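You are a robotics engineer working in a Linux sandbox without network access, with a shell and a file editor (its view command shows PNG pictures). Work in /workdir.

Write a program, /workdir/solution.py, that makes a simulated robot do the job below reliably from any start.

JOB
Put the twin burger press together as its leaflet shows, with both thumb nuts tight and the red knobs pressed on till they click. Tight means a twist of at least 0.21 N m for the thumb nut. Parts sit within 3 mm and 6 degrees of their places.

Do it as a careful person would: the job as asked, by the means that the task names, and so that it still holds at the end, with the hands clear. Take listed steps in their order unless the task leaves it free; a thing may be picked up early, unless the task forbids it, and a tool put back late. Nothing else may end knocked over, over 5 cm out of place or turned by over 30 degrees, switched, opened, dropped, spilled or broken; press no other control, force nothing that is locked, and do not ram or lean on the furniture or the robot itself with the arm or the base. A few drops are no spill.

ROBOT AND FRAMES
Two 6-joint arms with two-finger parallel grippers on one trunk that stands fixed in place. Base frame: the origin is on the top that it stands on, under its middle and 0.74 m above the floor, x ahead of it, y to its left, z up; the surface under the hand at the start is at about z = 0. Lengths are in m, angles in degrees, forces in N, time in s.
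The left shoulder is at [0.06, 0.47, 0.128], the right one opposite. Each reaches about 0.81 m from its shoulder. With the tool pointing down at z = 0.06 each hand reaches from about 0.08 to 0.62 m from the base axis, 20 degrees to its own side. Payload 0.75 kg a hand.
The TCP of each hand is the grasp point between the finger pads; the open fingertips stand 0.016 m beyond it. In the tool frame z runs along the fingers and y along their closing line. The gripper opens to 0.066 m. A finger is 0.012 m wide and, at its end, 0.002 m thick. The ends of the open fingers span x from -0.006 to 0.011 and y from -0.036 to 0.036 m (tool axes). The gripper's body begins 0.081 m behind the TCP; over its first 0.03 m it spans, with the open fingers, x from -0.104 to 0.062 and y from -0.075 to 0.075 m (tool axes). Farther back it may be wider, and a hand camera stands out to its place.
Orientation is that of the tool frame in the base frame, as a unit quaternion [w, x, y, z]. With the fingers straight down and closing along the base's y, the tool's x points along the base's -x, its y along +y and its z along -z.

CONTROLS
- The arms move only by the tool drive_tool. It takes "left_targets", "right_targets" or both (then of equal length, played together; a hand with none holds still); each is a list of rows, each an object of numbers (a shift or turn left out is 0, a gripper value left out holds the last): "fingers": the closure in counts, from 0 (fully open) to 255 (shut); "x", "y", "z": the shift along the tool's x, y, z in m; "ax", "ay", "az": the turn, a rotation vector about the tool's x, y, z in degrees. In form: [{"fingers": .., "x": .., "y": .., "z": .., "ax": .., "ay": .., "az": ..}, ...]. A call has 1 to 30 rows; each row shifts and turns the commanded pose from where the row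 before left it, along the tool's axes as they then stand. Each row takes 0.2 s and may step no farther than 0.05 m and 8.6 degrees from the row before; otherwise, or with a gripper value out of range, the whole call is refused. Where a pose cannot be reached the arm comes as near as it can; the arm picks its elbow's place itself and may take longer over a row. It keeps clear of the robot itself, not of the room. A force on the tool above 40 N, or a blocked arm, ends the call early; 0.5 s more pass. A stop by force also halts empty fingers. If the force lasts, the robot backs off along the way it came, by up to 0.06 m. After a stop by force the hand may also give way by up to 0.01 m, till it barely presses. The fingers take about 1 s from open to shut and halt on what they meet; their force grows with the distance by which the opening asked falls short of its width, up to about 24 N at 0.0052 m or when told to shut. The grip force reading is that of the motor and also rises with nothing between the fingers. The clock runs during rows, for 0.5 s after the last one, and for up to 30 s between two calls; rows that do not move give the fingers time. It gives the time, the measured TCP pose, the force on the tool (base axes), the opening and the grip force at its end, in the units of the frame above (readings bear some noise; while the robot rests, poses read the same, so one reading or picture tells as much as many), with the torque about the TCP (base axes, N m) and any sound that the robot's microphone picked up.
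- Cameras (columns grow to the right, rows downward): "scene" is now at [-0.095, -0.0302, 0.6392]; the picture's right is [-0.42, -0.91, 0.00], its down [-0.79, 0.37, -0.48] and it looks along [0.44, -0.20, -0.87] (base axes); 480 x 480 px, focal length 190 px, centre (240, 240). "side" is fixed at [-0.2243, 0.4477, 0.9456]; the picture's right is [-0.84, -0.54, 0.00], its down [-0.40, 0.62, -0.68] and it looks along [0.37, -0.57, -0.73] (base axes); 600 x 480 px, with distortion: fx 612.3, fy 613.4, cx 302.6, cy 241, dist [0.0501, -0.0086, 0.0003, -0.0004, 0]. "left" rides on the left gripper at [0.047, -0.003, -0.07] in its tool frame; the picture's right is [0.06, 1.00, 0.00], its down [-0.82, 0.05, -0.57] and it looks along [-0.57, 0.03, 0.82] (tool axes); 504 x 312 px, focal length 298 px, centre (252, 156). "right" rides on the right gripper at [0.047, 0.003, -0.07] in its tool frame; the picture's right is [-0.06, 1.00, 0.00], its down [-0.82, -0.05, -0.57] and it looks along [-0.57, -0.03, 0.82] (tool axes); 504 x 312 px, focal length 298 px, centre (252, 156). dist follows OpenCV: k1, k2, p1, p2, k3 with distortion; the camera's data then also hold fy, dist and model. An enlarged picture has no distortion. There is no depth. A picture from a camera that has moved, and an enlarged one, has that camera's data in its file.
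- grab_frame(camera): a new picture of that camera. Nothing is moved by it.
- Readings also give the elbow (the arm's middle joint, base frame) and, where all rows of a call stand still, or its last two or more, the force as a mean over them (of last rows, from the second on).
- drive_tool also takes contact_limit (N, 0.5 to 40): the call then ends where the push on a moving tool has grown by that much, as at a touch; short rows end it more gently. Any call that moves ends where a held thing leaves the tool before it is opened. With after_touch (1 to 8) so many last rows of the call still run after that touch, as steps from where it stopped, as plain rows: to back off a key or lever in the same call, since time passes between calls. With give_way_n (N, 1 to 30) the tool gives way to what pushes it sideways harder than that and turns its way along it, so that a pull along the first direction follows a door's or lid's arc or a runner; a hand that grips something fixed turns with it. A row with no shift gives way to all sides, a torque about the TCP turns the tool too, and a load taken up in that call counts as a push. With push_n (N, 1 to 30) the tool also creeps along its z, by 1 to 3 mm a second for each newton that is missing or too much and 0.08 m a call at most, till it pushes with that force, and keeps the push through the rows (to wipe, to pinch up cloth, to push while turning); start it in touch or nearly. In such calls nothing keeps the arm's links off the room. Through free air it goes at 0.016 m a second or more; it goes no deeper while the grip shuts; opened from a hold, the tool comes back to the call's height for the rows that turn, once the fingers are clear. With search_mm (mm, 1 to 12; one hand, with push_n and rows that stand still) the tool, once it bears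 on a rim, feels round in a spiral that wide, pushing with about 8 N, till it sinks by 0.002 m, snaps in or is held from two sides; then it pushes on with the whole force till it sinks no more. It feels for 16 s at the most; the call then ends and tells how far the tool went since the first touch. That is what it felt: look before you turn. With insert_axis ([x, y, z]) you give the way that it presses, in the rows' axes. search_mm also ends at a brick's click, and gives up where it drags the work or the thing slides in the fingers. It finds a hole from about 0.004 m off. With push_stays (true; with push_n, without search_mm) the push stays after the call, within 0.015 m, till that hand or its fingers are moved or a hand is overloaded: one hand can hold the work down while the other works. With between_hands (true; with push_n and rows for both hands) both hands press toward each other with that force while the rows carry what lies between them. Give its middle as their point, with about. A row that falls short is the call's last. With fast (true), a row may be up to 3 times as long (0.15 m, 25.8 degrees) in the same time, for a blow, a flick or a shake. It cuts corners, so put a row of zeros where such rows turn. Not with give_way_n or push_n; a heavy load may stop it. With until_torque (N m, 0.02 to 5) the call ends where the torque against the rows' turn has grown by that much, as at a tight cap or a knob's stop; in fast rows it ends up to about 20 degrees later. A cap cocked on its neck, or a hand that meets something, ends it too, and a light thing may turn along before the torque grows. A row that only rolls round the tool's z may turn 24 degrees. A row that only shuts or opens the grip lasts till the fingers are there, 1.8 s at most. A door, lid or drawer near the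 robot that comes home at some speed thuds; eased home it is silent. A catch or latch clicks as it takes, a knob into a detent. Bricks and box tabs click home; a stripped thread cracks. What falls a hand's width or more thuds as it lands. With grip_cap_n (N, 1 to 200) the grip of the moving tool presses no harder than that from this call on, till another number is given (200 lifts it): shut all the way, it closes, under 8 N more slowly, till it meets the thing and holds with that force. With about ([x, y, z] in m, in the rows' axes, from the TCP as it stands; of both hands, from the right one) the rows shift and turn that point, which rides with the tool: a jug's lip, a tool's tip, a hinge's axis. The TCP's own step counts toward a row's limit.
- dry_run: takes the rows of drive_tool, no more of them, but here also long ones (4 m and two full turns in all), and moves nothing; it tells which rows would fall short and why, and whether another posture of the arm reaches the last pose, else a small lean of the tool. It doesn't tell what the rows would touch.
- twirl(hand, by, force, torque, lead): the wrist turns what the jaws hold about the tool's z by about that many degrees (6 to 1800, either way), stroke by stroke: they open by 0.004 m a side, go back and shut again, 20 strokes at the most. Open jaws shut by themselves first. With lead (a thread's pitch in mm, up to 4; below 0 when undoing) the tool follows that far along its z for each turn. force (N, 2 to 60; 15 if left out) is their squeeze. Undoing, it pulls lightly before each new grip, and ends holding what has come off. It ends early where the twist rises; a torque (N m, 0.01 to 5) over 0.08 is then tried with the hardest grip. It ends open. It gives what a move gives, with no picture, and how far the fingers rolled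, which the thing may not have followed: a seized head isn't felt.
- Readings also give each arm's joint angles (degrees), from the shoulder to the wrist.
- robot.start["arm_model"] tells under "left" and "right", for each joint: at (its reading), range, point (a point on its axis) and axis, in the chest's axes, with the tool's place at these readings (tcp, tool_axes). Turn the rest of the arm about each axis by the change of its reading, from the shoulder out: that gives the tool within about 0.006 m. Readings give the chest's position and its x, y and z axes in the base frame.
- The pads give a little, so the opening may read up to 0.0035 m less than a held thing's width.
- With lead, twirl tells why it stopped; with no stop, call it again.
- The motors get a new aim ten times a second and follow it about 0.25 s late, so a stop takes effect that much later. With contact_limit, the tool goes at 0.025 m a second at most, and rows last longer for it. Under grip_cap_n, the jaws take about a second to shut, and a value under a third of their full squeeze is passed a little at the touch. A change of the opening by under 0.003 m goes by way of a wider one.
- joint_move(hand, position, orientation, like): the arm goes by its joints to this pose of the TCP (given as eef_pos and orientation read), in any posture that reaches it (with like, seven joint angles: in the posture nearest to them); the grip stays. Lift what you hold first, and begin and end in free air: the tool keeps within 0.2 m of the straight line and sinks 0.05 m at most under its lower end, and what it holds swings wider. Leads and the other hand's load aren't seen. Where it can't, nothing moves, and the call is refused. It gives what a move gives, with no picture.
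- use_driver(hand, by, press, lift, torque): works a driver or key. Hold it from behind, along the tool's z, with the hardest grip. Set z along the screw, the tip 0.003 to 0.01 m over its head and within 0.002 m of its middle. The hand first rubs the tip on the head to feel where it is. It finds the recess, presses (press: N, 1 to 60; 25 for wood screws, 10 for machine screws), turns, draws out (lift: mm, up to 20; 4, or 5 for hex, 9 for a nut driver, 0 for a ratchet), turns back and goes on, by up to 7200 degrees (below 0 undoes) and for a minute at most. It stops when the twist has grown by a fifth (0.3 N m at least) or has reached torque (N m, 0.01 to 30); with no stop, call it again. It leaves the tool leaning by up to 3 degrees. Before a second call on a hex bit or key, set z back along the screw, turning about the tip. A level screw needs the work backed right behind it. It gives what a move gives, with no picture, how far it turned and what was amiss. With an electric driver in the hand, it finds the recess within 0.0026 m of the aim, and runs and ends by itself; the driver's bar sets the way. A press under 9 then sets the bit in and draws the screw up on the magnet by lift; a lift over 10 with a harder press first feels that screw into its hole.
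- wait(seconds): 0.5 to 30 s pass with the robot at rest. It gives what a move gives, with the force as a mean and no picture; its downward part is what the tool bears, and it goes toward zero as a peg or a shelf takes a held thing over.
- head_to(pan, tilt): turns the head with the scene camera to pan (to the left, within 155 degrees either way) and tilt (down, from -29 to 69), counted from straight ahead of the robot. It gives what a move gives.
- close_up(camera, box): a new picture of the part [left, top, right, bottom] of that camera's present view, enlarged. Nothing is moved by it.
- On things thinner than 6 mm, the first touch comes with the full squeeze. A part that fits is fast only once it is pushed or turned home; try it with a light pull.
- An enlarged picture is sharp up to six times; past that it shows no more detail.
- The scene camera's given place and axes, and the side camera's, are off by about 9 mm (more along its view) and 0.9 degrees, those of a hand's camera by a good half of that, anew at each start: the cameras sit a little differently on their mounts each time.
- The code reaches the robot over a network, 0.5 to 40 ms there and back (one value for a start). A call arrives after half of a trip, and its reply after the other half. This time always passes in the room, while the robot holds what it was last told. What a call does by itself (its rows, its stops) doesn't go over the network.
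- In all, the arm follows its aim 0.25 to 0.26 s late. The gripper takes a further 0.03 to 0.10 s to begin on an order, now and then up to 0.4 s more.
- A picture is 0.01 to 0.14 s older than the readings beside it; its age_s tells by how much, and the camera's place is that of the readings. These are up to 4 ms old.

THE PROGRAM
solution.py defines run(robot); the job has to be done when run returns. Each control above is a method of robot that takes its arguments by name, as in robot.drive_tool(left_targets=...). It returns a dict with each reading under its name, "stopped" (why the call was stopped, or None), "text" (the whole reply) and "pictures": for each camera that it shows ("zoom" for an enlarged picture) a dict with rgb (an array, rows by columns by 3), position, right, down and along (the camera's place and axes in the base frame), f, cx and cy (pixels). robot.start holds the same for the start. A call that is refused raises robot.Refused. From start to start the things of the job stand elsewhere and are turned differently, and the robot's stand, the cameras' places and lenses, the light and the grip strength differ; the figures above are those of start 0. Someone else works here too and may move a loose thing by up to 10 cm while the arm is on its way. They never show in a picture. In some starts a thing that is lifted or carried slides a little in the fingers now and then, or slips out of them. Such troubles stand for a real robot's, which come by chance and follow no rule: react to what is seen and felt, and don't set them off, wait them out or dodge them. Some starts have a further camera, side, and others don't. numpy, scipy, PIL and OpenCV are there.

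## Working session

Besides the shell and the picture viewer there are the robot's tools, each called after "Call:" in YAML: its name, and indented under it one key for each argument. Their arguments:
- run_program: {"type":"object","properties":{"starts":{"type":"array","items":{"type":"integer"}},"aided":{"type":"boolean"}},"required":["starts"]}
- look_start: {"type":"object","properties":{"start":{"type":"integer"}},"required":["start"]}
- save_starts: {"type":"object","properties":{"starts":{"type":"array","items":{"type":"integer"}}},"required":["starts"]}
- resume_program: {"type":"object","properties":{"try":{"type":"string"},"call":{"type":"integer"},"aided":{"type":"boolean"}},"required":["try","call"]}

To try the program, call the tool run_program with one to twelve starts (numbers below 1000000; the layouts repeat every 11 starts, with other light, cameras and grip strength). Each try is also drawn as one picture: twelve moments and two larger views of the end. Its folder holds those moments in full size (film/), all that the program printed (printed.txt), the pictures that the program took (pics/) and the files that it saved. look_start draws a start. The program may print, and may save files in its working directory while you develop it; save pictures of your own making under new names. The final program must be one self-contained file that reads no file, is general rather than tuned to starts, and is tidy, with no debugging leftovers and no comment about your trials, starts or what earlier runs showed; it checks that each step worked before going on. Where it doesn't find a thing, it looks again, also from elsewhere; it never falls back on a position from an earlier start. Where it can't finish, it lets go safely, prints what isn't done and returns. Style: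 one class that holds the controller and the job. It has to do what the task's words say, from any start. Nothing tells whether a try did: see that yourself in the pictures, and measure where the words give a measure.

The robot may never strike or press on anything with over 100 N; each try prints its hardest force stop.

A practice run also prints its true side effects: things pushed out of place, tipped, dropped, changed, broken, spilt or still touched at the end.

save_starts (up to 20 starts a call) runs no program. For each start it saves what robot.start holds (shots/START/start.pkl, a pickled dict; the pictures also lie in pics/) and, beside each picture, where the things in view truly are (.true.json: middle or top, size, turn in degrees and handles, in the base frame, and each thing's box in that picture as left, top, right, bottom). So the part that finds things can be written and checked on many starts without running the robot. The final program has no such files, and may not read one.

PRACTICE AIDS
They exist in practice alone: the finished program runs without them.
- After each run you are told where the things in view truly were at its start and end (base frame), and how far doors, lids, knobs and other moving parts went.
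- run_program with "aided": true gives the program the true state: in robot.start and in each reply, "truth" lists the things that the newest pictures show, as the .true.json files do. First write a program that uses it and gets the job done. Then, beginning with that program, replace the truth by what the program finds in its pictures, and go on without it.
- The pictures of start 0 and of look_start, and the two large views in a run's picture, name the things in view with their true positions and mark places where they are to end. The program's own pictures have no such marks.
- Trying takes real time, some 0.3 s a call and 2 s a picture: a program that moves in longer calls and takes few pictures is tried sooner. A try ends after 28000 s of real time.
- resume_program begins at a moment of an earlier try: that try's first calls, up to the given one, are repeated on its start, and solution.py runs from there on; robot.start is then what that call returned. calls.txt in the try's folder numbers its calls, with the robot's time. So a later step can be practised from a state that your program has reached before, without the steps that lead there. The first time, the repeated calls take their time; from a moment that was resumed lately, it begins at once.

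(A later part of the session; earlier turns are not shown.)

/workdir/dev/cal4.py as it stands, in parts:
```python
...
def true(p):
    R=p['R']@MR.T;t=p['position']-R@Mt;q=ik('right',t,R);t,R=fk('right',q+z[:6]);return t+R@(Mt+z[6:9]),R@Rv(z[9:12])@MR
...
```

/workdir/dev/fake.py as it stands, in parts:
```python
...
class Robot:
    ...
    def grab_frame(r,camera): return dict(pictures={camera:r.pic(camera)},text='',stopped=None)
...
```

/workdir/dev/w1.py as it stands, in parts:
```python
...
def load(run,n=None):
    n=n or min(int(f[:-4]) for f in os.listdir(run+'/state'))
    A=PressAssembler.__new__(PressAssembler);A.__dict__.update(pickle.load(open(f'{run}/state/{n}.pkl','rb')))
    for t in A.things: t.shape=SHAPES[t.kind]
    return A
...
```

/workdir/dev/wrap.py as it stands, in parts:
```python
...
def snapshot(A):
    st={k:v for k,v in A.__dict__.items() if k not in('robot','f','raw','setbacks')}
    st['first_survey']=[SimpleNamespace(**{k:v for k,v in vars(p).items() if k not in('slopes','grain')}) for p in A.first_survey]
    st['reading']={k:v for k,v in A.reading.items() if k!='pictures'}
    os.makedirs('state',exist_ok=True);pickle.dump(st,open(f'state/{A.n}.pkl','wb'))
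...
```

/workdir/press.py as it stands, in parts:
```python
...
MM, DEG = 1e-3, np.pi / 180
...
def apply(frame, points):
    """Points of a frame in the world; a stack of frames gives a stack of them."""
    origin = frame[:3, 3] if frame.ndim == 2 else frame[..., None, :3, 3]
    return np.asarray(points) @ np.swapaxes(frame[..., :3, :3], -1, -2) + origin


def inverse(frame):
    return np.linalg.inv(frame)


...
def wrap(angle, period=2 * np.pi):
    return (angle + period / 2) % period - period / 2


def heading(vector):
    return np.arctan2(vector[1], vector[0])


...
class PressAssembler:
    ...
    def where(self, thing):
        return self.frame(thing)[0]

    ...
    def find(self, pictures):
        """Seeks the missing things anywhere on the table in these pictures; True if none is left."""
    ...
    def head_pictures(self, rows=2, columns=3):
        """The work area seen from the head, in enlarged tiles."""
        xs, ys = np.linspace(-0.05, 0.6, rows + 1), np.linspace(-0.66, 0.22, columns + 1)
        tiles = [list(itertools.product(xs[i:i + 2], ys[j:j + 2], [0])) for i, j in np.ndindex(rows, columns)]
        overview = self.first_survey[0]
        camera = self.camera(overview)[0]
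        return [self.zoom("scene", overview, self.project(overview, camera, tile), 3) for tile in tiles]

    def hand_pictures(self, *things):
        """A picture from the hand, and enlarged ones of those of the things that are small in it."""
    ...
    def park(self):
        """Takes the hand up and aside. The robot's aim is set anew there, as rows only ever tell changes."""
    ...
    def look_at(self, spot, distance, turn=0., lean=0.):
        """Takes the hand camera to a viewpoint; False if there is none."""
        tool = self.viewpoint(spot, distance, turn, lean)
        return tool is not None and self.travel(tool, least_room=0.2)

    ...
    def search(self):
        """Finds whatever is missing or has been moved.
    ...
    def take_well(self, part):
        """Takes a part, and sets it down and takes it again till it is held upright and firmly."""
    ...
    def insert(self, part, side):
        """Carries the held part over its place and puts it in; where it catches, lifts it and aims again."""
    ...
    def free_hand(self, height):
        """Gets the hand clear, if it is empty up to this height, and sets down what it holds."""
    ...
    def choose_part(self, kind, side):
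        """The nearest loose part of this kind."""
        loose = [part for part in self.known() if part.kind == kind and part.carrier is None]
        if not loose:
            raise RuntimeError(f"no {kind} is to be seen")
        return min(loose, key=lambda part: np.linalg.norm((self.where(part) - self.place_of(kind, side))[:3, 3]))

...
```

View /workdir/runs/049_start77/film.png

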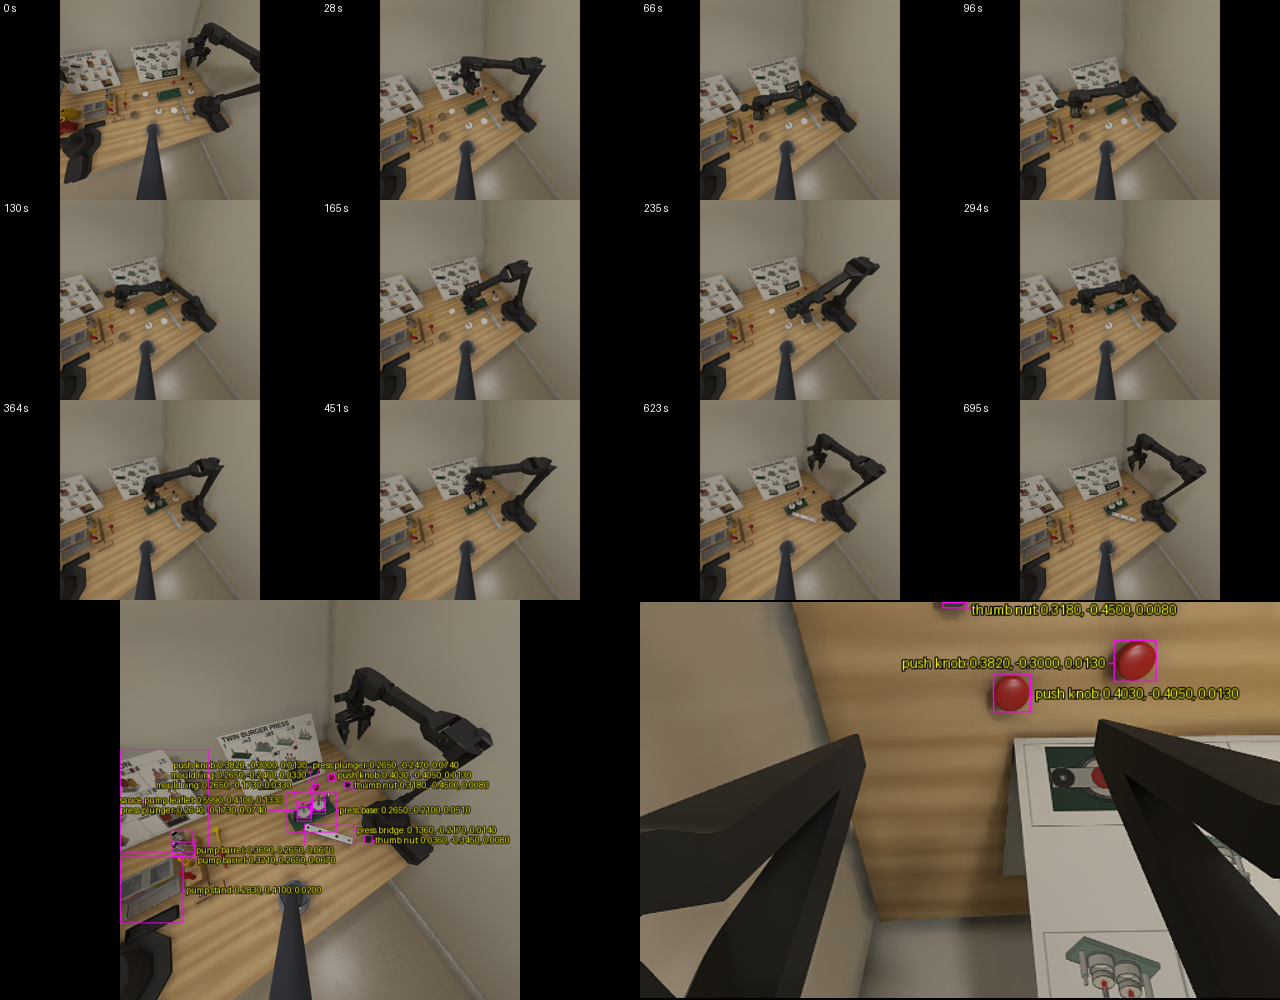

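```bash
cd /workdir && cat dev/wrap.py; cat dev/stress.py; cat dev/g3.py; cat dev/L; ls dev
```

```text
"""Development wrapper: logs calls, fits and moves of press.PressAssembler."""
import sys,pickle,traceback,time,os,json
sys.path[:0]=['/workdir','/workdir/dev']
import numpy as np, cv2
from press import *
np.set_printoptions(suppress=True,linewidth=200,precision=1)
def overlay(A,p,things):
    im=p.rgb[...,::-1].copy();m=A.open_view(p)
    for t in things:
        if t.pose is None: continue
        o=A.outline(p,t,m)
        if len(o.scale)<4: continue
        off,w=A.nearest_edges(p,o,.5*MM)
        for (a,b),k in zip(o.pixels,w): cv2.circle(im,(int(a*16),int(b*16)),10,(255,0,255) if k>.25 else (255,255,0),-1,cv2.LINE_AA,4)
    return im
class Dev(PressAssembler):
    def __init__(s,robot):
        s.f=open('log.txt','w',buffering=1);s.n=0;s.depth=0;s.k=0;s.t0=time.time();os.makedirs('ov',exist_ok=True);s.raw=[];s.shares=[];super().__init__(robot)
    def say(s,*a): print(f'{s.n:4d} {s.reading["clock"]:6.1f}',' '*s.depth,*a,file=s.f)
    def call(s,control,**k):
        r=super().call(control,**k);s.n+=1
        s.raw.append((s.n,control,k,{a:b for a,b in r.items() if a not in('pictures','truth')}))
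        t=r['text']
        if control=='dry_run':
            if 'fall short' in t: s.say('DRY',t[29:120].replace('\n',' | '))
        elif control not in('grab_frame','close_up'):
            extra=[l for l in t.split('\n') if not l.startswith(('left_','right_','chest','head pan','clock','right joints allow','left joints allow','stops so far'))]
            if extra or 'push_n' in k: s.say('CALL',control,{a:b for a,b in k.items() if 'targets' not in a},' | '.join(extra)[:330],'tool',s.where('hand')[:3,3]/MM,'open',r['right_grip_width'])
        return r
    def match(s,*a):
        r=super().match(*a);s.shares.append(r[0]);return r
    def fit(s,pictures,t,*a): return s.logged(super().fit,pictures,t,*a)
    def follow_up(s,pictures,t,*a): return s.logged(super().follow_up,pictures,t,*a)
    def logged(s,f,pictures,t,*args):
        b=s.frame(t,pictures[0].joints)[0]
        ok=f(pictures,t,*args);s.k+=1
        a=s.frame(t,pictures[0].joints)[0];loc=t.pose
        s.say(f'fit#{s.k} {t.kind}','ok' if ok else 'NO',' '.join(f'{x:.2f}' for x in s.shares),'at',a[:3,3]/MM,'d',(a-b)[:3,3]/MM,'tilt',a[:2,2]/DEG,*(['in hand',loc[:3,3]/MM,f'{np.arccos(min(1,-loc[2,2]))/DEG:.0f}'] if t.carrier=='hand' else ['on base',loc[:3,3]/MM] if t.carrier is s.base else []),f'yaw {heading(a[:3,0])/DEG:.1f}'*(t.kind=='base'));s.shares=[]
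        if pictures[0].joints is not None:
            sel=pictures[:2] if len(pictures)<5 else pictures[1:4:2]
            cv2.imwrite(f'ov/{s.k:03d}.jpg',np.hstack([overlay(s,p,[t]) for p in sel]),[1,88])
        return ok
    def follow(s,postures):
        try: super().follow(postures)
        finally:
            e=s.where('hand');g=chain(postures[-1])[-1]
            s.say('move',len(postures),'to',g[:3,3]/MM,'err',(e-g)[:3,3]/MM,f'lag {abs(s.lag).max()/DEG:.1f}','F',np.array(s.reading.get('right_mean force',s.reading['right_contact_force'])))
    def choose(s,tools,costs,opening,retreat,ignore=(),load=None,**k):
        t=super().choose(tools,costs,opening,retreat,ignore,load,**k)
        s.say('choose',None if t is None else f'q {solve_arm(t)/DEG} lean {np.arccos(min(1,-t[2,2]))/DEG:.0f} room {s.clearance(solve_arm(t),opening,ignore,load):.2f}');return t
    def grip(s,o):
        super().grip(o);s.say(f'grip {o/MM:.0f} -> {s.opening()/MM:.1f}')
    def roll(s,a,**k):
        t=super().roll(a,**k);s.say(f'roll {a/DEG:.0f} twist',t and round(t,2),'tool',s.where('hand')[:3,3]/MM);return t
    def miss(s,part,frame):
        m=super().miss(part,frame)
        if m[0]<.03 and not any(part is x for x in s.fitted.values()): s.say('miss',np.array(m)/[MM,MM,DEG])
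        return m
    def try_poses(s,pictures,t,frames,doubt):
        t0=time.time();sh,fr=super().try_poses(pictures,t,frames,doubt);top=sorted(s.shares)[::-1][:3];s.shares=[];s.k+=1
        if fr is None: s.say('try none');return sh,fr
        s.say(f'try#{s.k} {t.kind} n={len(frames)} {time.time()-t0:.0f}s',f'{sh:.2f} tilt {np.arccos(fr[2,2].clip(-1,1))/DEG:.0f} yaw {heading(fr[:3,2])/DEG:.0f} {(fr[:3,3]/MM).round().astype(int)} top {max(top):.2f}')
        old=t.pose;t.pose=inverse(s.where(t.carrier))@fr
        cv2.imwrite(f'ov/{s.k:03d}.jpg',np.hstack([overlay(s,p,[t]) for p in pictures[:3]]),[1,88]);t.pose=old
        return sh,fr
    def way_to(s,tool):
        w,r=super().way_to(tool)
        if r<.3: s.say(f'TIGHT way {r:.2f} to',tool[:3,3]/MM)
        return w,r
    def lay(s,part,frame):
        s.say('LAY',part.kind,frame[:3,3]/MM,f'tilt {np.arccos(frame[2,2].clip(-1,1))/DEG:.0f} yaw {heading(frame[:3,2])/DEG:.0f}');super().lay(part,frame)
    def blots(s,pictures,part):
        r=super().blots(pictures,part)
        if r: s.say('blots',part.kind,*[(x/MM).round().astype(int) for x in r])
        return r
    def rule_out_empty_ring(s,pictures,part):
        if part.kind=='disc' and part.pose is not None:
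            v,pts=s.table_view(pictures),apply(s.where(part),part.shape.hull*[.5,.5,1])
            s.say(f'GREEN {s.behind(v.green,v.eye,pts).mean():.2f} of {s.behind(1.*v.covered,v.eye,pts).mean():.2f}')
        super().rule_out_empty_ring(pictures,part)
    def forget(s,t):
        s.say('FORGET',t.kind);super().forget(t)
def traced(name):
    def f(s,*a,**k):
        s.say('>>',name,*[getattr(x,'kind',x) for x in a if not isinstance(x,(np.ndarray,list))]);s.depth+=1
        try: return getattr(super(Dev,s),name)(*a,**k)
        except RuntimeError as e:
            if not getattr(e,'said',0): s.say('!!',name,e);e.said=1
            raise
        finally: s.depth-=1
    setattr(Dev,name,f)
for n in('survey','calibrate','take','insert','lower_in','set_aside','let_go','do_step','tighten','press_on','recover','search','examine','back_off','seek_on_press','stand_up','reseat','mend_rings','withdraw'):
    if hasattr(PressAssembler,n): traced(n)
def snapshot(A):
    st={k:v for k,v in A.__dict__.items() if k not in('robot','f','raw','setbacks')}
    st['first_survey']=[SimpleNamespace(**{k:v for k,v in vars(p).items() if k not in('slopes','grain')}) for p in A.first_survey]
    st['reading']={k:v for k,v in A.reading.items() if k!='pictures'}
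    os.makedirs('state',exist_ok=True);pickle.dump(st,open(f'state/{A.n}.pkl','wb'))
def _do_step(s,*a,_f=Dev.do_step):
    snapshot(s);return _f(s,*a)
Dev.do_step=_do_step
def restore(A,run,n):
    st=pickle.load(open(f'/workdir/runs/{run}/state/{n}.pkl','rb'))
    for k in('t0','depth'): st.pop(k,None)
    A.__dict__.update(st);A.n=n;A.reading=A.robot.start
    for t in A.things:
        t.shape=SHAPES[t.kind];t.number=[id(x) for x in A.things].index(id(t))
        for k,v in vars(A.fresh).items(): t.__dict__.setdefault(k,v)
    if np.ndim(A.wall)==0: A.wall=pose(A.wall*EY);A.map_room()
def go_on(A,steps=99):
    try:
        for st in [st for st in STEPS if st not in A.fitted][:steps]: A.do_step(*st)
    except RuntimeError as e: print('Giving up',e)
    A.withdraw()
def run(robot,job=Dev.assemble,state=None,cls=Dev):
    A=cls(robot);A.fresh=SimpleNamespace(**vars(A.base))
    import shutil;shutil.copy('/workdir/press.py','press.py')
    if state: restore(A,*state)
    else: pickle.dump(dict(robot.start),open('start.pkl','wb'))
    try: job(A)
    except Exception as e:
        A.say(traceback.format_exc());print('CRASHED',repr(e)[:150])
    finally:
        A.say('errors',A.errors[:6]/DEG,A.errors[6:9]/MM,'wall',A.distance_to_wall(SHOULDER),'real',time.time()-A.t0)
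        pickle.dump(A.raw,open('raw.pkl','wb'))
"""Practice only: lets the held part fall at random moments."""
import sys; sys.path[:0]=['/workdir','/workdir/dev']
import wrap as W, numpy as np
from press import *
NAME={'knob':'push knob','nut':'thumb nut','plunger':'press plunger','disc':'mould disc','ring':'mould ring','bridge':'press bridge'}
class Stress(W.Dev):
    P=.4;left=None;step=None
    def do_step(s,kind,side):
        rng=np.random.default_rng([int(abs(s.errors[0])*1e7),STEPS.index((kind,side))])
        s.left=int(rng.integers(4,75)) if rng.random()<s.P else None;s.step=kind
        return super().do_step(kind,side)
    def call(s,control,**k):
        rows=k.get('right_targets')
        if control=='drive_tool' and s.left is not None and s.held() is not None and s.held().kind==s.step and len(k)==1 and not any('fingers' in r for r in rows):
            if s.left>=len(rows): s.left-=len(rows)
            else:
                i=min(s.left,24);s.left=None;part=s.held()
                wide=int(255*(1-min(OPEN,s.opening()+.009)/OPEN))
                r=super().call(control,right_targets=rows[:i]+[dict(rows[i],fingers=wide)]+(rows[i+1:]+[STILL]*3)[:3])
                r=super().call(control,right_targets=[STILL,STILL,{'fingers':255},STILL])
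                try: r=super().call('joint_move',hand='right',position=list(r['right_eef_pos']),orientation=list(r['right_orientation']),like=list(r['right_joint angles']))
                except s.robot.Refused as e: s.say('resync refused',e)
                r=dict(r,stopped='INJECTED drop')
                tr=[f"{np.round(np.array(t['centre'])/MM).astype(int)} t{t['tilt']:.0f}" for t in s.robot.grab_frame(camera='scene')['truth'] if t['name']==NAME[part.kind]]
                s.say('DROP',part.kind,'from',s.where(part)[:3,3]/MM,'open',s.opening(),'truth',*tr)
                return r
        return super().call(control,**k)
def run(robot): W.run(robot,cls=Stress)
import sys; sys.path[:0]=['/workdir','/workdir/dev']
import wrap as W, numpy as np, stress
from press import *
def job7(A):
    # an empty ring, and a disc believed lost over it
    part=A.choose_part('disc',1);p=part.pose
    A.put(part,None,A.place_of('disc',1,80),SEATED);A.forget(part)
    A.seek_on_press(part,1);print('disc',part.pose is not None)
    A.withdraw()
def run(robot):
    if robot.start['clock']>100: W.run(robot,job7,('038_start7',161))
    else: W.run(robot,lambda A:W.go_on(A,1),('038_start8',40),cls=stress.Stress)
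#!/bin/sh
# L RUN [from] [to] : the log without plain moves
awk -v a=${2:-0} -v b=${3:-99999} '$1>=a && $1<=b' /workdir/runs/$1/log.txt | grep -v -E " move [0-9]+ to| miss | grip [0-9]+ |DRY|roll |fit#[0-9]+ base ok" | sed -E 's/ +/ /g; s/\[ /[/g; s/ \]/]/g; s/; the commanded pose is now the measured one//' | cut -c1-${W:-230}
L
__pycache__
bundle.py
c1.py
c2.py
c3.py
c4.py
c5.py
c6.py
cal0.py
cal1.py
cal2.py
cal3.py
cal4.py
collect1.py
d1.py
d2.py
d3.py
d4.py
drops.py
drops2.py
ed.py
fake.py
fit0.py
g1.py
g2.py
g3.py
k1.py
k2.py
k3.py
k4.py
k5.py
k6.py
k7.py
lab.py
m1.py
m2.py
off.py
ov.py
p1.py
press_v2.py
press_v3.py
r1.py
replay.py
s1.py
show.py
stress.py
t.py
t1.py
t2.py
w1.py
w2.py
wrap.py
x1.py
x2.py
x3.py
x4.py
```

```bash
cd /workdir && cat dev/drops2.py; cat dev/ov.py; cat dev/ed.py; for r in runs/*; do if [ -d $r/state ] && [ $(ls $r/state | wc -l) -ge 7 ]; then echo -n "$(basename $r):$(ls $r/state | sed 's/.pkl//' | sort -n | sed -n 7p) "; fi; done; echo; grep -h "DROP bridge" runs/*/log.txt | cut -c1-150
```

```text
import sys; sys.path[:0]=['/workdir','/workdir/dev']
import wrap as W, pickle, copy, numpy as np
from press import *
def make(plan):
    """drop a part, then search for it and get a good hold, set it aside"""
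    def job(A):
        for kind,where,lean,height in plan:
            try:
                part=A.choose_part(kind,1);A.take(part)
                spot=np.array([*where,0])
                yaw=heading(spot-SHOULDER)+np.pi/2*(lean!=0)
                A.travel(pointing(spot+height*EZ,yaw,lean*DEG,PINCH))
                A.grip(A.opening()+.006);A.drive([STILL]*10);A.grip(OPEN);A.forget(part)
                A.say('DROPPED',kind)
                for attempt in range(6):
                    try:
                        A.recover(kind,1,part);A.take_well(part);A.set_aside(part);print(kind,'ok',attempt);break
                    except RuntimeError as e: print(kind,e)
            except RuntimeError as e: print(kind,e)
        A.withdraw()
    return job
import sys,cv2,numpy as np
run=sys.argv[1];ims=[]
for k in sys.argv[2:]:
    half=k[-1]=='z';n=int(k.rstrip('z'))
    im=cv2.imread(f'/workdir/runs/{run}/ov/{n:03d}.jpg');im=(im[:,-504:] if half else im[:,:504]).copy()
    cv2.putText(im,k,(4,16),0,.55,(0,255,255),2);ims.append(im)
while len(ims)%2: ims.append(ims[0]*0)
cv2.imwrite('/workdir/tmp/a.png',np.vstack([np.hstack(ims[i:i+2]) for i in range(0,len(ims),2)]))
import glob
def sub(old,new):
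    hits=[f for f in glob.glob('/workdir/src/*.py') if old in open(f).read()]
    assert len(hits)==1 and open(hits[0]).read().count(old)==1,(hits,old[:70])
    s=open(hits[0]).read();open(hits[0],'w').write(s.replace(old,new))
def method(name,new):
    import re
    for f in glob.glob('/workdir/src/*.py'):
        s=open(f).read()
        m=re.search(r'^(    @staticmethod\n)?    def '+name+r'\(.*?\n(?=\n    (def |@|# ----)|\n\ndef |\n?\Z)',s,re.S|re.M)
        if m:
            new=new.strip('\n')
            open(f,'w').write(s[:m.start()]+(new+'\n'+s[m.end():] if new else s[m.end()+1:]));return
    raise KeyError(name)
014_start20:338 014_start22:356 014_start23:324 014_start24:477 014_start25:290 014_start26:370 014_start27:487 014_start29:354 014_start30:357 026_start33:312 026_start34:368 026_start35:405 026_start36:341 026_start37:339 026_start38:437 026_start39:377 026_start40:388 026_start41:322 026_start42:380 026_start43:637 027_start44:322 027_start45:355 027_start46:406 027_start47:314 027_start48:404 027_start49:359 027_start50:445 027_start51:375 027_start52:387 027_start54:414 031_start56:390 031_start57:426 031_start58:294 031_start59:406 031_start60:400 031_start61:401 031_start63:329 031_start64:330 031_start65:716 031_start66:341 037_start1:509 037_start2:477 037_start3:396 037_start4:525 037_start5:380 038_start10:453 038_start62:378 038_start7:408 038_start8:490 038_start9:383 048_start11:485 048_start12:594 048_start13:538 048_start14:443 048_start15:391 048_start16:382 048_start17:504 
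 557  642.7     DROP bridge from [ 195.8 -181.1  124.9] open 0.0 truth [ 191 -174   85] t0
 406  497.2    DROP bridge from [ 331.  -277.9  157.5] open 0.0 truth [ 333 -275   85] t0
```

```bash
cd /workdir && ls shots | head -3; python3 - <<'E'
import json,glob
f=sorted(glob.glob('shots/1000/pics/*scene*.true.json'))[0]
d=json.load(open(f))
d=d if isinstance(d,list) else d.get('things',d)
for t in d:
    if 'bridge' in str(t): print(t)
E
ls runs/049_start77/pics | tail -5; grep -n -v -E "close_up|dry_run" runs/049_start77/calls.txt | sed -n 225,262p | tr '\n' ';'
```

```text
0
1
10
{'name': 'press bridge', 'centre': [0.147, -0.105, 0.005], 'size': [0.204, 0.028, 0.01], 'yaw': 84.0, 'tilt': 0, 'foot_top_z': [0.0, 0.01], 'box': [192, 245, 254, 274]}
621_zoom.png
622_zoom.json
622_zoom.png
626_right.json
626_right.png
325:325 379.4 s drive_tool;326:326 380.5 s drive_tool;327:327 383.6 s drive_tool;328:328 383.6 s grab_frame;330:330 385.4 s drive_tool;332:332 392.2 s drive_tool;333:333 393.2 s drive_tool;334:334 393.2 s grab_frame;337:337 396.2 s drive_tool;338:338 396.2 s grab_frame;340:340 398.1 s drive_tool;341:341 399.8 s drive_tool;342:342 400.9 s drive_tool;343:343 403.0 s drive_tool;344:344 405.1 s drive_tool;345:345 407.2 s drive_tool;346:346 409.4 s drive_tool;347:347 411.3 s drive_tool;348:348 412.4 s drive_tool;349:349 414.3 s drive_tool;350:350 414.3 s grab_frame;352:352 419.5 s drive_tool;353:353 419.6 s grab_frame;355:355 422.6 s drive_tool;356:356 422.6 s grab_frame;358:358 424.8 s drive_tool;359:359 426.1 s drive_tool;360:360 427.3 s drive_tool;361:361 428.4 s drive_tool;362:362 429.9 s drive_tool;363:363 431.4 s drive_tool;364:364 433.1 s drive_tool;365:365 434.9 s drive_tool;366:366 436.6 s drive_tool;367:367 437.9 s drive_tool;368:368 437.9 s grab_frame;371:371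 439.7 s drive_tool;372:372 440.9 s drive_tool;
```

```bash
cd /workdir && for r in runs/0{14,26,27,31,37,49}_*; do if grep -q -E "left the tool|slipped" $r/printed.txt; then echo "$(basename $r): $(grep -E 'left the tool|slipped' $r/printed.txt | sed -E 's/Setback with a ([a-z]+).*/\1/' | tr '\n' ' ') => $(tail -1 $r/printed.txt | cut -c1-50)"; fi; done; ls -d runs/0{14,26,27,31,37,49}_* | wc -l; ls runs | sed 's/_start.*//' | uniq -c | awk '$1>3' | tr '\n' ' '
```

```text
014_start24: plunger plunger plunger  => The press is put together.
014_start26: plunger plunger knob  => Not fitted: knob.
014_start27: plunger plunger  => The press is put together.
026_start36: ring disc  => The press is put together.
026_start40: ring  => The press is put together.
026_start43: plunger plunger plunger  => The press is put together.
027_start53: disc plunger plunger plunger  => Not fitted: plunger, bridge, nut, nut, knob, knob.
027_start54: plunger plunger  => The press is put together.
031_start66: ring  => The press is put together.
037_start62: plunger  => Not fitted: plunger, bridge, nut, nut, knob, knob.
049_start77: ring bridge  => Not fitted: bridge, nut, nut, knob, knob.
63
     12 007      12 014      11 026      12 027      11 031       6 037       6 038       8 048      11 049 
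```

```bash
cd /workdir && for r in runs/0{14,26,27,31,37}_*; do grep -H -B3 "left the tool" $r/log.txt | grep -E "CALL" | sed -E 's/.*runs\/([^\/]*)\/log.txt.(.{12}).*row ([0-9]+).*tool (\[.*\]).*/\1 \2 row \3 \4/' | cut -c1-100; done; grep -n -E "stopped|joint_move|head_to" runs/049_start77/calls.txt | head; sed -n 372,400p runs/049_start77/calls.txt | tr '\n' ';'
```

```text
014_start22  584  722.6  row 7 [ 246.8 -129.9  112.7]
014_start22  585  724.3  row 6 [ 246.4 -119.9  113.8]
014_start24  278  335.5  row 5 [ 192.5 -378.2  124.3]
014_start24  317  374.9  row 5 [ 187.1 -388.7  135.3]
014_start26  260  321.1  row 7 [ 113.4 -287.5  110.3]
014_start26  261  321.9  row 1 [ 113.4 -287.5  110.3]
014_start26 1161 1342.9  row 22 [ 336.2 -374.4  252.7]
014_start27  341  402.0  row 4 [ 168.5 -342.3  124.5]
014_start27  380  440.8  row 5 [ 169.7 -340.9  125.2]
026_start36  109  132.9  row 9 [ 195.1 -264.1  116.2]
026_start36  230  275.2  row 8 [ 243.  -288.2   97.7]
026_start40  117  151.4  row 7 [  64.1 -189.3   60.2]
026_start43  546  452.5  row 1 [ 320.8 -438.4  162.4]
026_start43  580  485.8  row 11 [ 330.6 -410.7  211.7]
027_start53  220  265.1  row 23 [ 327.4 -311.5  141.8]
027_start53  267  325.7  row 11 [ 350.6 -325.   241.7]
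027_start54  352  412.3  row 1 [ 318.3 -419.9  111.6]
031_start66   71   90.3  row 9 [ 257.6 -172.    97.6]
037_start62  402  513.5  row 10 [ 361.4 -288.2  136.6]
2:2 3.4 s head_to
91:91 113.2 s joint_move
372 440.9 s drive_tool;373 444.0 s drive_tool;374 444.0 s grab_frame;375 444.0 s close_up;376 444.4 s dry_run;377 448.8 s drive_tool;378 448.8 s grab_frame;379 448.9 s close_up;380 448.9 s close_up;381 451.0 s drive_tool;382 451.0 s dry_run;383 457.7 s drive_tool;384 461.0 s drive_tool;385 461.0 s grab_frame;386 461.0 s close_up;387 461.2 s close_up;388 464.0 s drive_tool;389 464.0 s grab_frame;390 464.0 s close_up;391 465.2 s drive_tool;392 466.8 s drive_tool;393 468.1 s drive_tool;394 469.2 s drive_tool;395 470.3 s drive_tool;396 471.4 s drive_tool;397 473.4 s drive_tool;398 475.3 s drive_tool;399 477.2 s drive_tool;400 478.9 s drive_tool;
```

```bash
cd /workdir && cat > dev/b1.py <<'E'
"""Practice only: lets the bridge fall during its carry, again and again."""
import sys; sys.path[:0]=['/workdir','/workdir/dev']
import wrap as W, numpy as np, stress, pickle, glob, os
from press import *
def count():
    n=int(open('/workdir/dev/n.txt').read());open('/workdir/dev/n.txt','w').write(str(n+1));return n
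def truth(A):
    return [t for t in A.robot.grab_frame(camera='scene')['truth'] if t['name']=='press bridge']
class Drop(stress.Stress):
    def follow(s,postures):
        if s.left==-1 and len(postures)>9:
            s.left=int(s.share*len(postures))
        elif s.left==-1:
            s.left=None
            try: return super().follow(postures)
            finally: s.left=-1
        super().follow(postures)
def job(A):
    seed=count();rng=np.random.default_rng(seed);A.step='bridge'
    for n in range(6):
        part=A.choose_part('bridge',0);A.left=None
        A.take_well(part);A.share=rng.uniform(.35,.98);A.left=-1
        try: A.insert(part,0);print('no drop');return
        except RuntimeError as e: pass
        A.left=None;A.free_hand(.03);A.park();t=truth(A)
        base=A.where(A.base)
        print(f'seed {seed} share {A.share:.2f}',[((apply(inverse(base),x['centre'])/MM).round(),round(wrap(x['yaw']*DEG-heading(base[:3,0]),np.pi)/DEG),x['tilt'],x['foot_top_z']) for x in t])
        A.find(A.head_pictures())
        if part.pose is None: break
    W.snapshot(A);print('state',A.n)
    pics=[A.head_pictures()]
    if t:
        for turn in 0,110,-110:
            if A.look_at(np.array(t[0]['centre']),.24,turn*DEG): pics.append(A.hand_pictures())
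        cv2.imwrite('look.png',np.hstack([p[0].rgb[...,::-1] for p in pics[1:3]]))
    A.park()
STATES=[('048_start15',391),('048_start16',382),('038_start7',408),('048_start14',443),('037_start3',396)]
def state_for(robot):
    def off(st):
        r=pickle.load(open(f'/workdir/runs/{st[0]}/state/{st[1]}.pkl','rb'))['reading']
        return abs(r['clock']-robot.start['clock'])
    return min(STATES,key=off)
def run(robot): W.run(robot,job,state_for(robot),cls=Drop)
E
echo 0 > dev/n.txt; printf "import sys; sys.path.insert(0,'/workdir/dev')\nfrom b1 import run\n" > solution.py; for r in 048_start15 048_start16 048_start14; do wc -l < runs/$r/calls.txt; python3 -c "
import pickle,sys
r=pickle.load(open('runs/$r/raw.pkl','rb'));print(len(r))"; done; sed -n 391p runs/048_start15/calls.txt; python3 -c "
import pickle,sys
sys.path[:0]=['.','dev']
for a,b in [('048_start15',391),('048_start16',382),('038_start7',408),('048_start14',443),('037_start3',396)]:
    c=pickle.load(open(f'runs/{a}/state/{b}.pkl','rb'))['reading']['clock'];print(a,b,c,[l.strip() for l in open(f'runs/{a}/calls.txt')][b-2:b+3])"
```

```text
876
875
1056
1054
944
938
391 472.8 s grab_frame
048_start15 391 472.8 ['390 472.8 s drive_tool', '391 472.8 s grab_frame', '392 472.8 s close_up', '393 473.1 s dry_run', '394 477.5 s drive_tool']
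048_start16 382 460.8 ['381 460.8 s drive_tool', '382 460.8 s grab_frame', '383 460.9 s close_up', '384 461.2 s dry_run', '385 465.4 s drive_tool']
038_start7 408 523.3 ['407 517.4 s close_up', '408 519.0 s drive_tool', '409 520.2 s drive_tool', '410 523.3 s drive_tool', '411 523.4 s grab_frame']
048_start14 443 579.0 ['442 573.1 s grab_frame', '443 573.2 s close_up', '444 574.8 s drive_tool', '445 575.9 s drive_tool', '446 579.0 s drive_tool']
037_start3 396 486.6 ['395 483.5 s drive_tool', '396 486.6 s drive_tool', '397 486.6 s grab_frame', '398 486.7 s close_up', '399 486.9 s dry_run']
```

Call:
resume_program:
  try: "048_start15"
  call: 392
  aided: true

```text
start 15: the program ran to its end; ended at 578 s after 82 calls; force stops 0; side effects: bp plunger1 is still touched; picture: runs/050_start15/film.png
truly, at the start (base frame, m): press base middle [0.192, -0.173, 0.051], turned -17.0 degrees; press bridge middle [0.398, -0.017, 0.005], turned -87.0 degrees; mould ring middle [0.356, -0.303, 0.016], turned 26.0 degrees; mould disc middle [0.32, 0.099, 0.005], turned 172.0 degrees; press plunger middle [0.212, -0.021, 0.047], turned -147.0 degrees; mould ring middle [0.328, 0.001, 0.016], turned -100.0 degrees; mould disc middle [0.22, 0.095, 0.005], turned 48.0 degrees; press plunger middle [0.107, -0.301, 0.047], turned -123.0 degrees; thumb nut middle [0.005, -0.355, 0.008], turned -100.0 degrees; push knob middle [0.495, -0.429, 0.013], turned -101.0 degrees; thumb nut middle [0.323, -0.485, 0.008], turned -39.0 degrees; push knob middle [0.198, -0.426, 0.013], turned -134.0 degrees; pump stand middle [0.333, 0.41, 0.02], turned -90.0 degrees; pump barrel middle [0.419, 0.265, 0.067], turned 90.0 degrees; pump barrel middle [0.371,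 0.265, 0.067], turned 90.0 degrees; pump plunger middle [0.323, 0.265, 0.061], turned 90.0 degrees
truly, at the end (base frame, m): press base middle [0.192, -0.173, 0.051], turned -17.0 degrees; press bridge middle [0.224, -0.107, 0.005], turned 161.0 degrees; mould ring middle [0.226, -0.184, 0.033], turned 120.0 degrees; mould disc middle [0.227, -0.184, 0.022], turned -170.0 degrees; press plunger middle [0.227, -0.184, 0.074], turned -72.0 degrees; mould ring middle [0.159, -0.165, 0.036], turned -137.0 degrees; mould disc middle [0.158, -0.164, 0.022], turned -61.0 degrees; press plunger middle [0.161, -0.165, 0.074], turned -28.0 degrees; thumb nut middle [0.005, -0.355, 0.008], turned -100.0 degrees; push knob middle [0.495, -0.429, 0.013], turned -101.0 degrees; thumb nut middle [0.323, -0.485, 0.008], turned -39.0 degrees; push knob middle [0.198, -0.426, 0.013], turned -134.0 degrees; pump stand middle [0.333, 0.41, 0.02], turned -90.0 degrees; pump barrel middle [0.419, 0.265, 0.067], turned 90.0 degrees; pump barrel middle [0.371, 0.265, 0.067], turned 90.0 degrees; pump plunger middle [0.323, 0.265, 0.061], turned 90.0 degrees
seed 0 share 0.75 [(array([-25., -77.,   5.]), -4, 0, [0.0, 0.01])]
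seed 0 share 0.52 [(array([-15., -77.,   5.]), -3, 0, [0.0, 0.01])]
CRASHED RuntimeError('the fingers met something at the bridge')
```

```bash
cd /workdir && W=200 dev/L 050_start15 | tail -42; tail -22 runs/050_start15/log.txt | grep " move" | cut -c1-150
```

```text
 391 472.8 >> take bridge
 393 474.4 choose q [53.8 51.2 48.7 0. 80.2 -40.5] lean 0 room 1.35
 395 479.1 fit#109 bridge ok 1.00 at [394.2 -17.9 0.] d [-1. -2. -0.] tilt [-0. -0.] 
 398 482.0 fit#110 bridge ok 0.99 at [394.3 -18.2 0.] d [0.2 -0.2 -0.] tilt [-0. -0.] 
 408 495.4 fit#111 bridge ok 1.00 at [394.3 -17.7 29.7] d [0.2 -0.1 0.3] tilt [0. 0.2] in hand [2. -0.2 17.5] 0 
 408 495.4 >> insert bridge 0
 409 495.4 choose q [65.6 -1.7 117.9 0.4 63.8 81.] lean 0 room 1.77
 412 503.3 DROP bridge from [196.2 -163.2 165.7] open 0.0 truth [234 -110 5] t0
 412 503.3 !! insert the arm stopped: INJECTED drop
 413 504.6 FORGET bridge
 414 505.8 >> back_off 0.03
 423 513.3 fit#112 bridge ok 1.00 at [231.7 -111.9 0.] d [-0.3 0.5 0.] tilt [-0. 0.] 
 423 513.3 >> take bridge
 425 516.3 choose q [73.4 19.3 107.9 -22. 55.4 104.8] lean 18 room -0.05
 428 522.6 fit#113 bridge ok 0.99 at [231. -113.6 0.] d [-0.6 -1.8 0.] tilt [-0. 0.] 
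 431 525.6 fit#114 bridge ok 0.99 at [231.1 -113.6 0.] d [0.1 0. 0.] tilt [-0. 0.] 
 443 542.6 fit#115 bridge ok 0.98 at [221.5 -112.1 29.] d [-0.4 0.1 0.1] tilt [0.1 0.1] in hand [6.2 -0. 16.4] 18 
 443 542.6 >> insert bridge 0
 444 542.6 choose q [77.1 -1.4 119.6 -20. 64.1 101.8] lean 18 room 1.34
 444 542.6 TIGHT way 0.17 to [190. -177.7 174.]
 447 548.0 DROP bridge from [194.2 -166.2 153.7] open 0.0 truth [224 -107 5] t0
 447 548.0 !! insert the arm stopped: INJECTED drop
 448 549.4 FORGET bridge
 449 550.5 >> back_off 0.03
 458 558.4 fit#116 bridge ok 1.00 at [221.7 -108.8 0.] d [1.6 -0.8 0.] tilt [-0. 0.] 
 458 558.4 >> take bridge
 460 561.4 choose q [75.8 19.5 108. -21.9 55.7 -73.3] lean 18 room -0.03
 463 570.2 fit#117 bridge ok 1.00 at [220.7 -109.5 -0.] d [-1. -0.7 -0.] tilt [-0. 0.] 
 466 573.0 fit#118 bridge ok 0.99 at [220.5 -109.3 -0.] d [-0.2 0.2 -0.] tilt [-0. 0.] 
 469 577.9 !! take the fingers met something at the bridge
 469 577.9 Traceback (most recent call last):
 469 577.9 errors [1.9 0.1 -0.1 -4.5 -0.2 -2.9] [-0.9 5.7 -2.1] wall 0.13318965494048096 real 94.00270819664001
```

```bash
cd /workdir && python3 - <<'E'
import glob,re,collections
out=collections.defaultdict(list)
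for f in sorted(glob.glob('runs/03[178]_*/log.txt')+glob.glob('runs/048_*/log.txt')+glob.glob('runs/027_*/log.txt')):
    kind=None;drop=0
    for l in open(f):
        if '>> do_step' in l: drop=0
        if 'DROP' in l or '>> recover' in l: drop=1
        m=re.search(r'>> take (\w+)',l)
        if m: kind=m[1];continue
        m=re.search(r'choose q.*lean (\d+) room (\S+)',l)
        if m and kind:
            out[kind,drop].append((float(m[2]),f[5:16].rstrip('/')));kind=None
for k,v in sorted(out.items()):
    v.sort();print(k,len(v),[f'{a:.2f}:{b[-2:]}' for a,b in v[:7] if a<.6])
E
```

```text
('bridge', 0) 40 []
('bridge', 1) 2 []
('disc', 0) 105 []
('disc', 1) 15 ['0.55:18']
('knob', 0) 80 []
('knob', 1) 31 []
('nut', 0) 91 []
('nut', 1) 15 []
('plunger', 0) 93 ['-0.03:46', '-0.03:t2', '0.04:57', '0.11:13', '0.36:54', '0.54:17']
('plunger', 1) 30 ['0.53:17']
('ring', 0) 86 []
('ring', 1) 23 []
```

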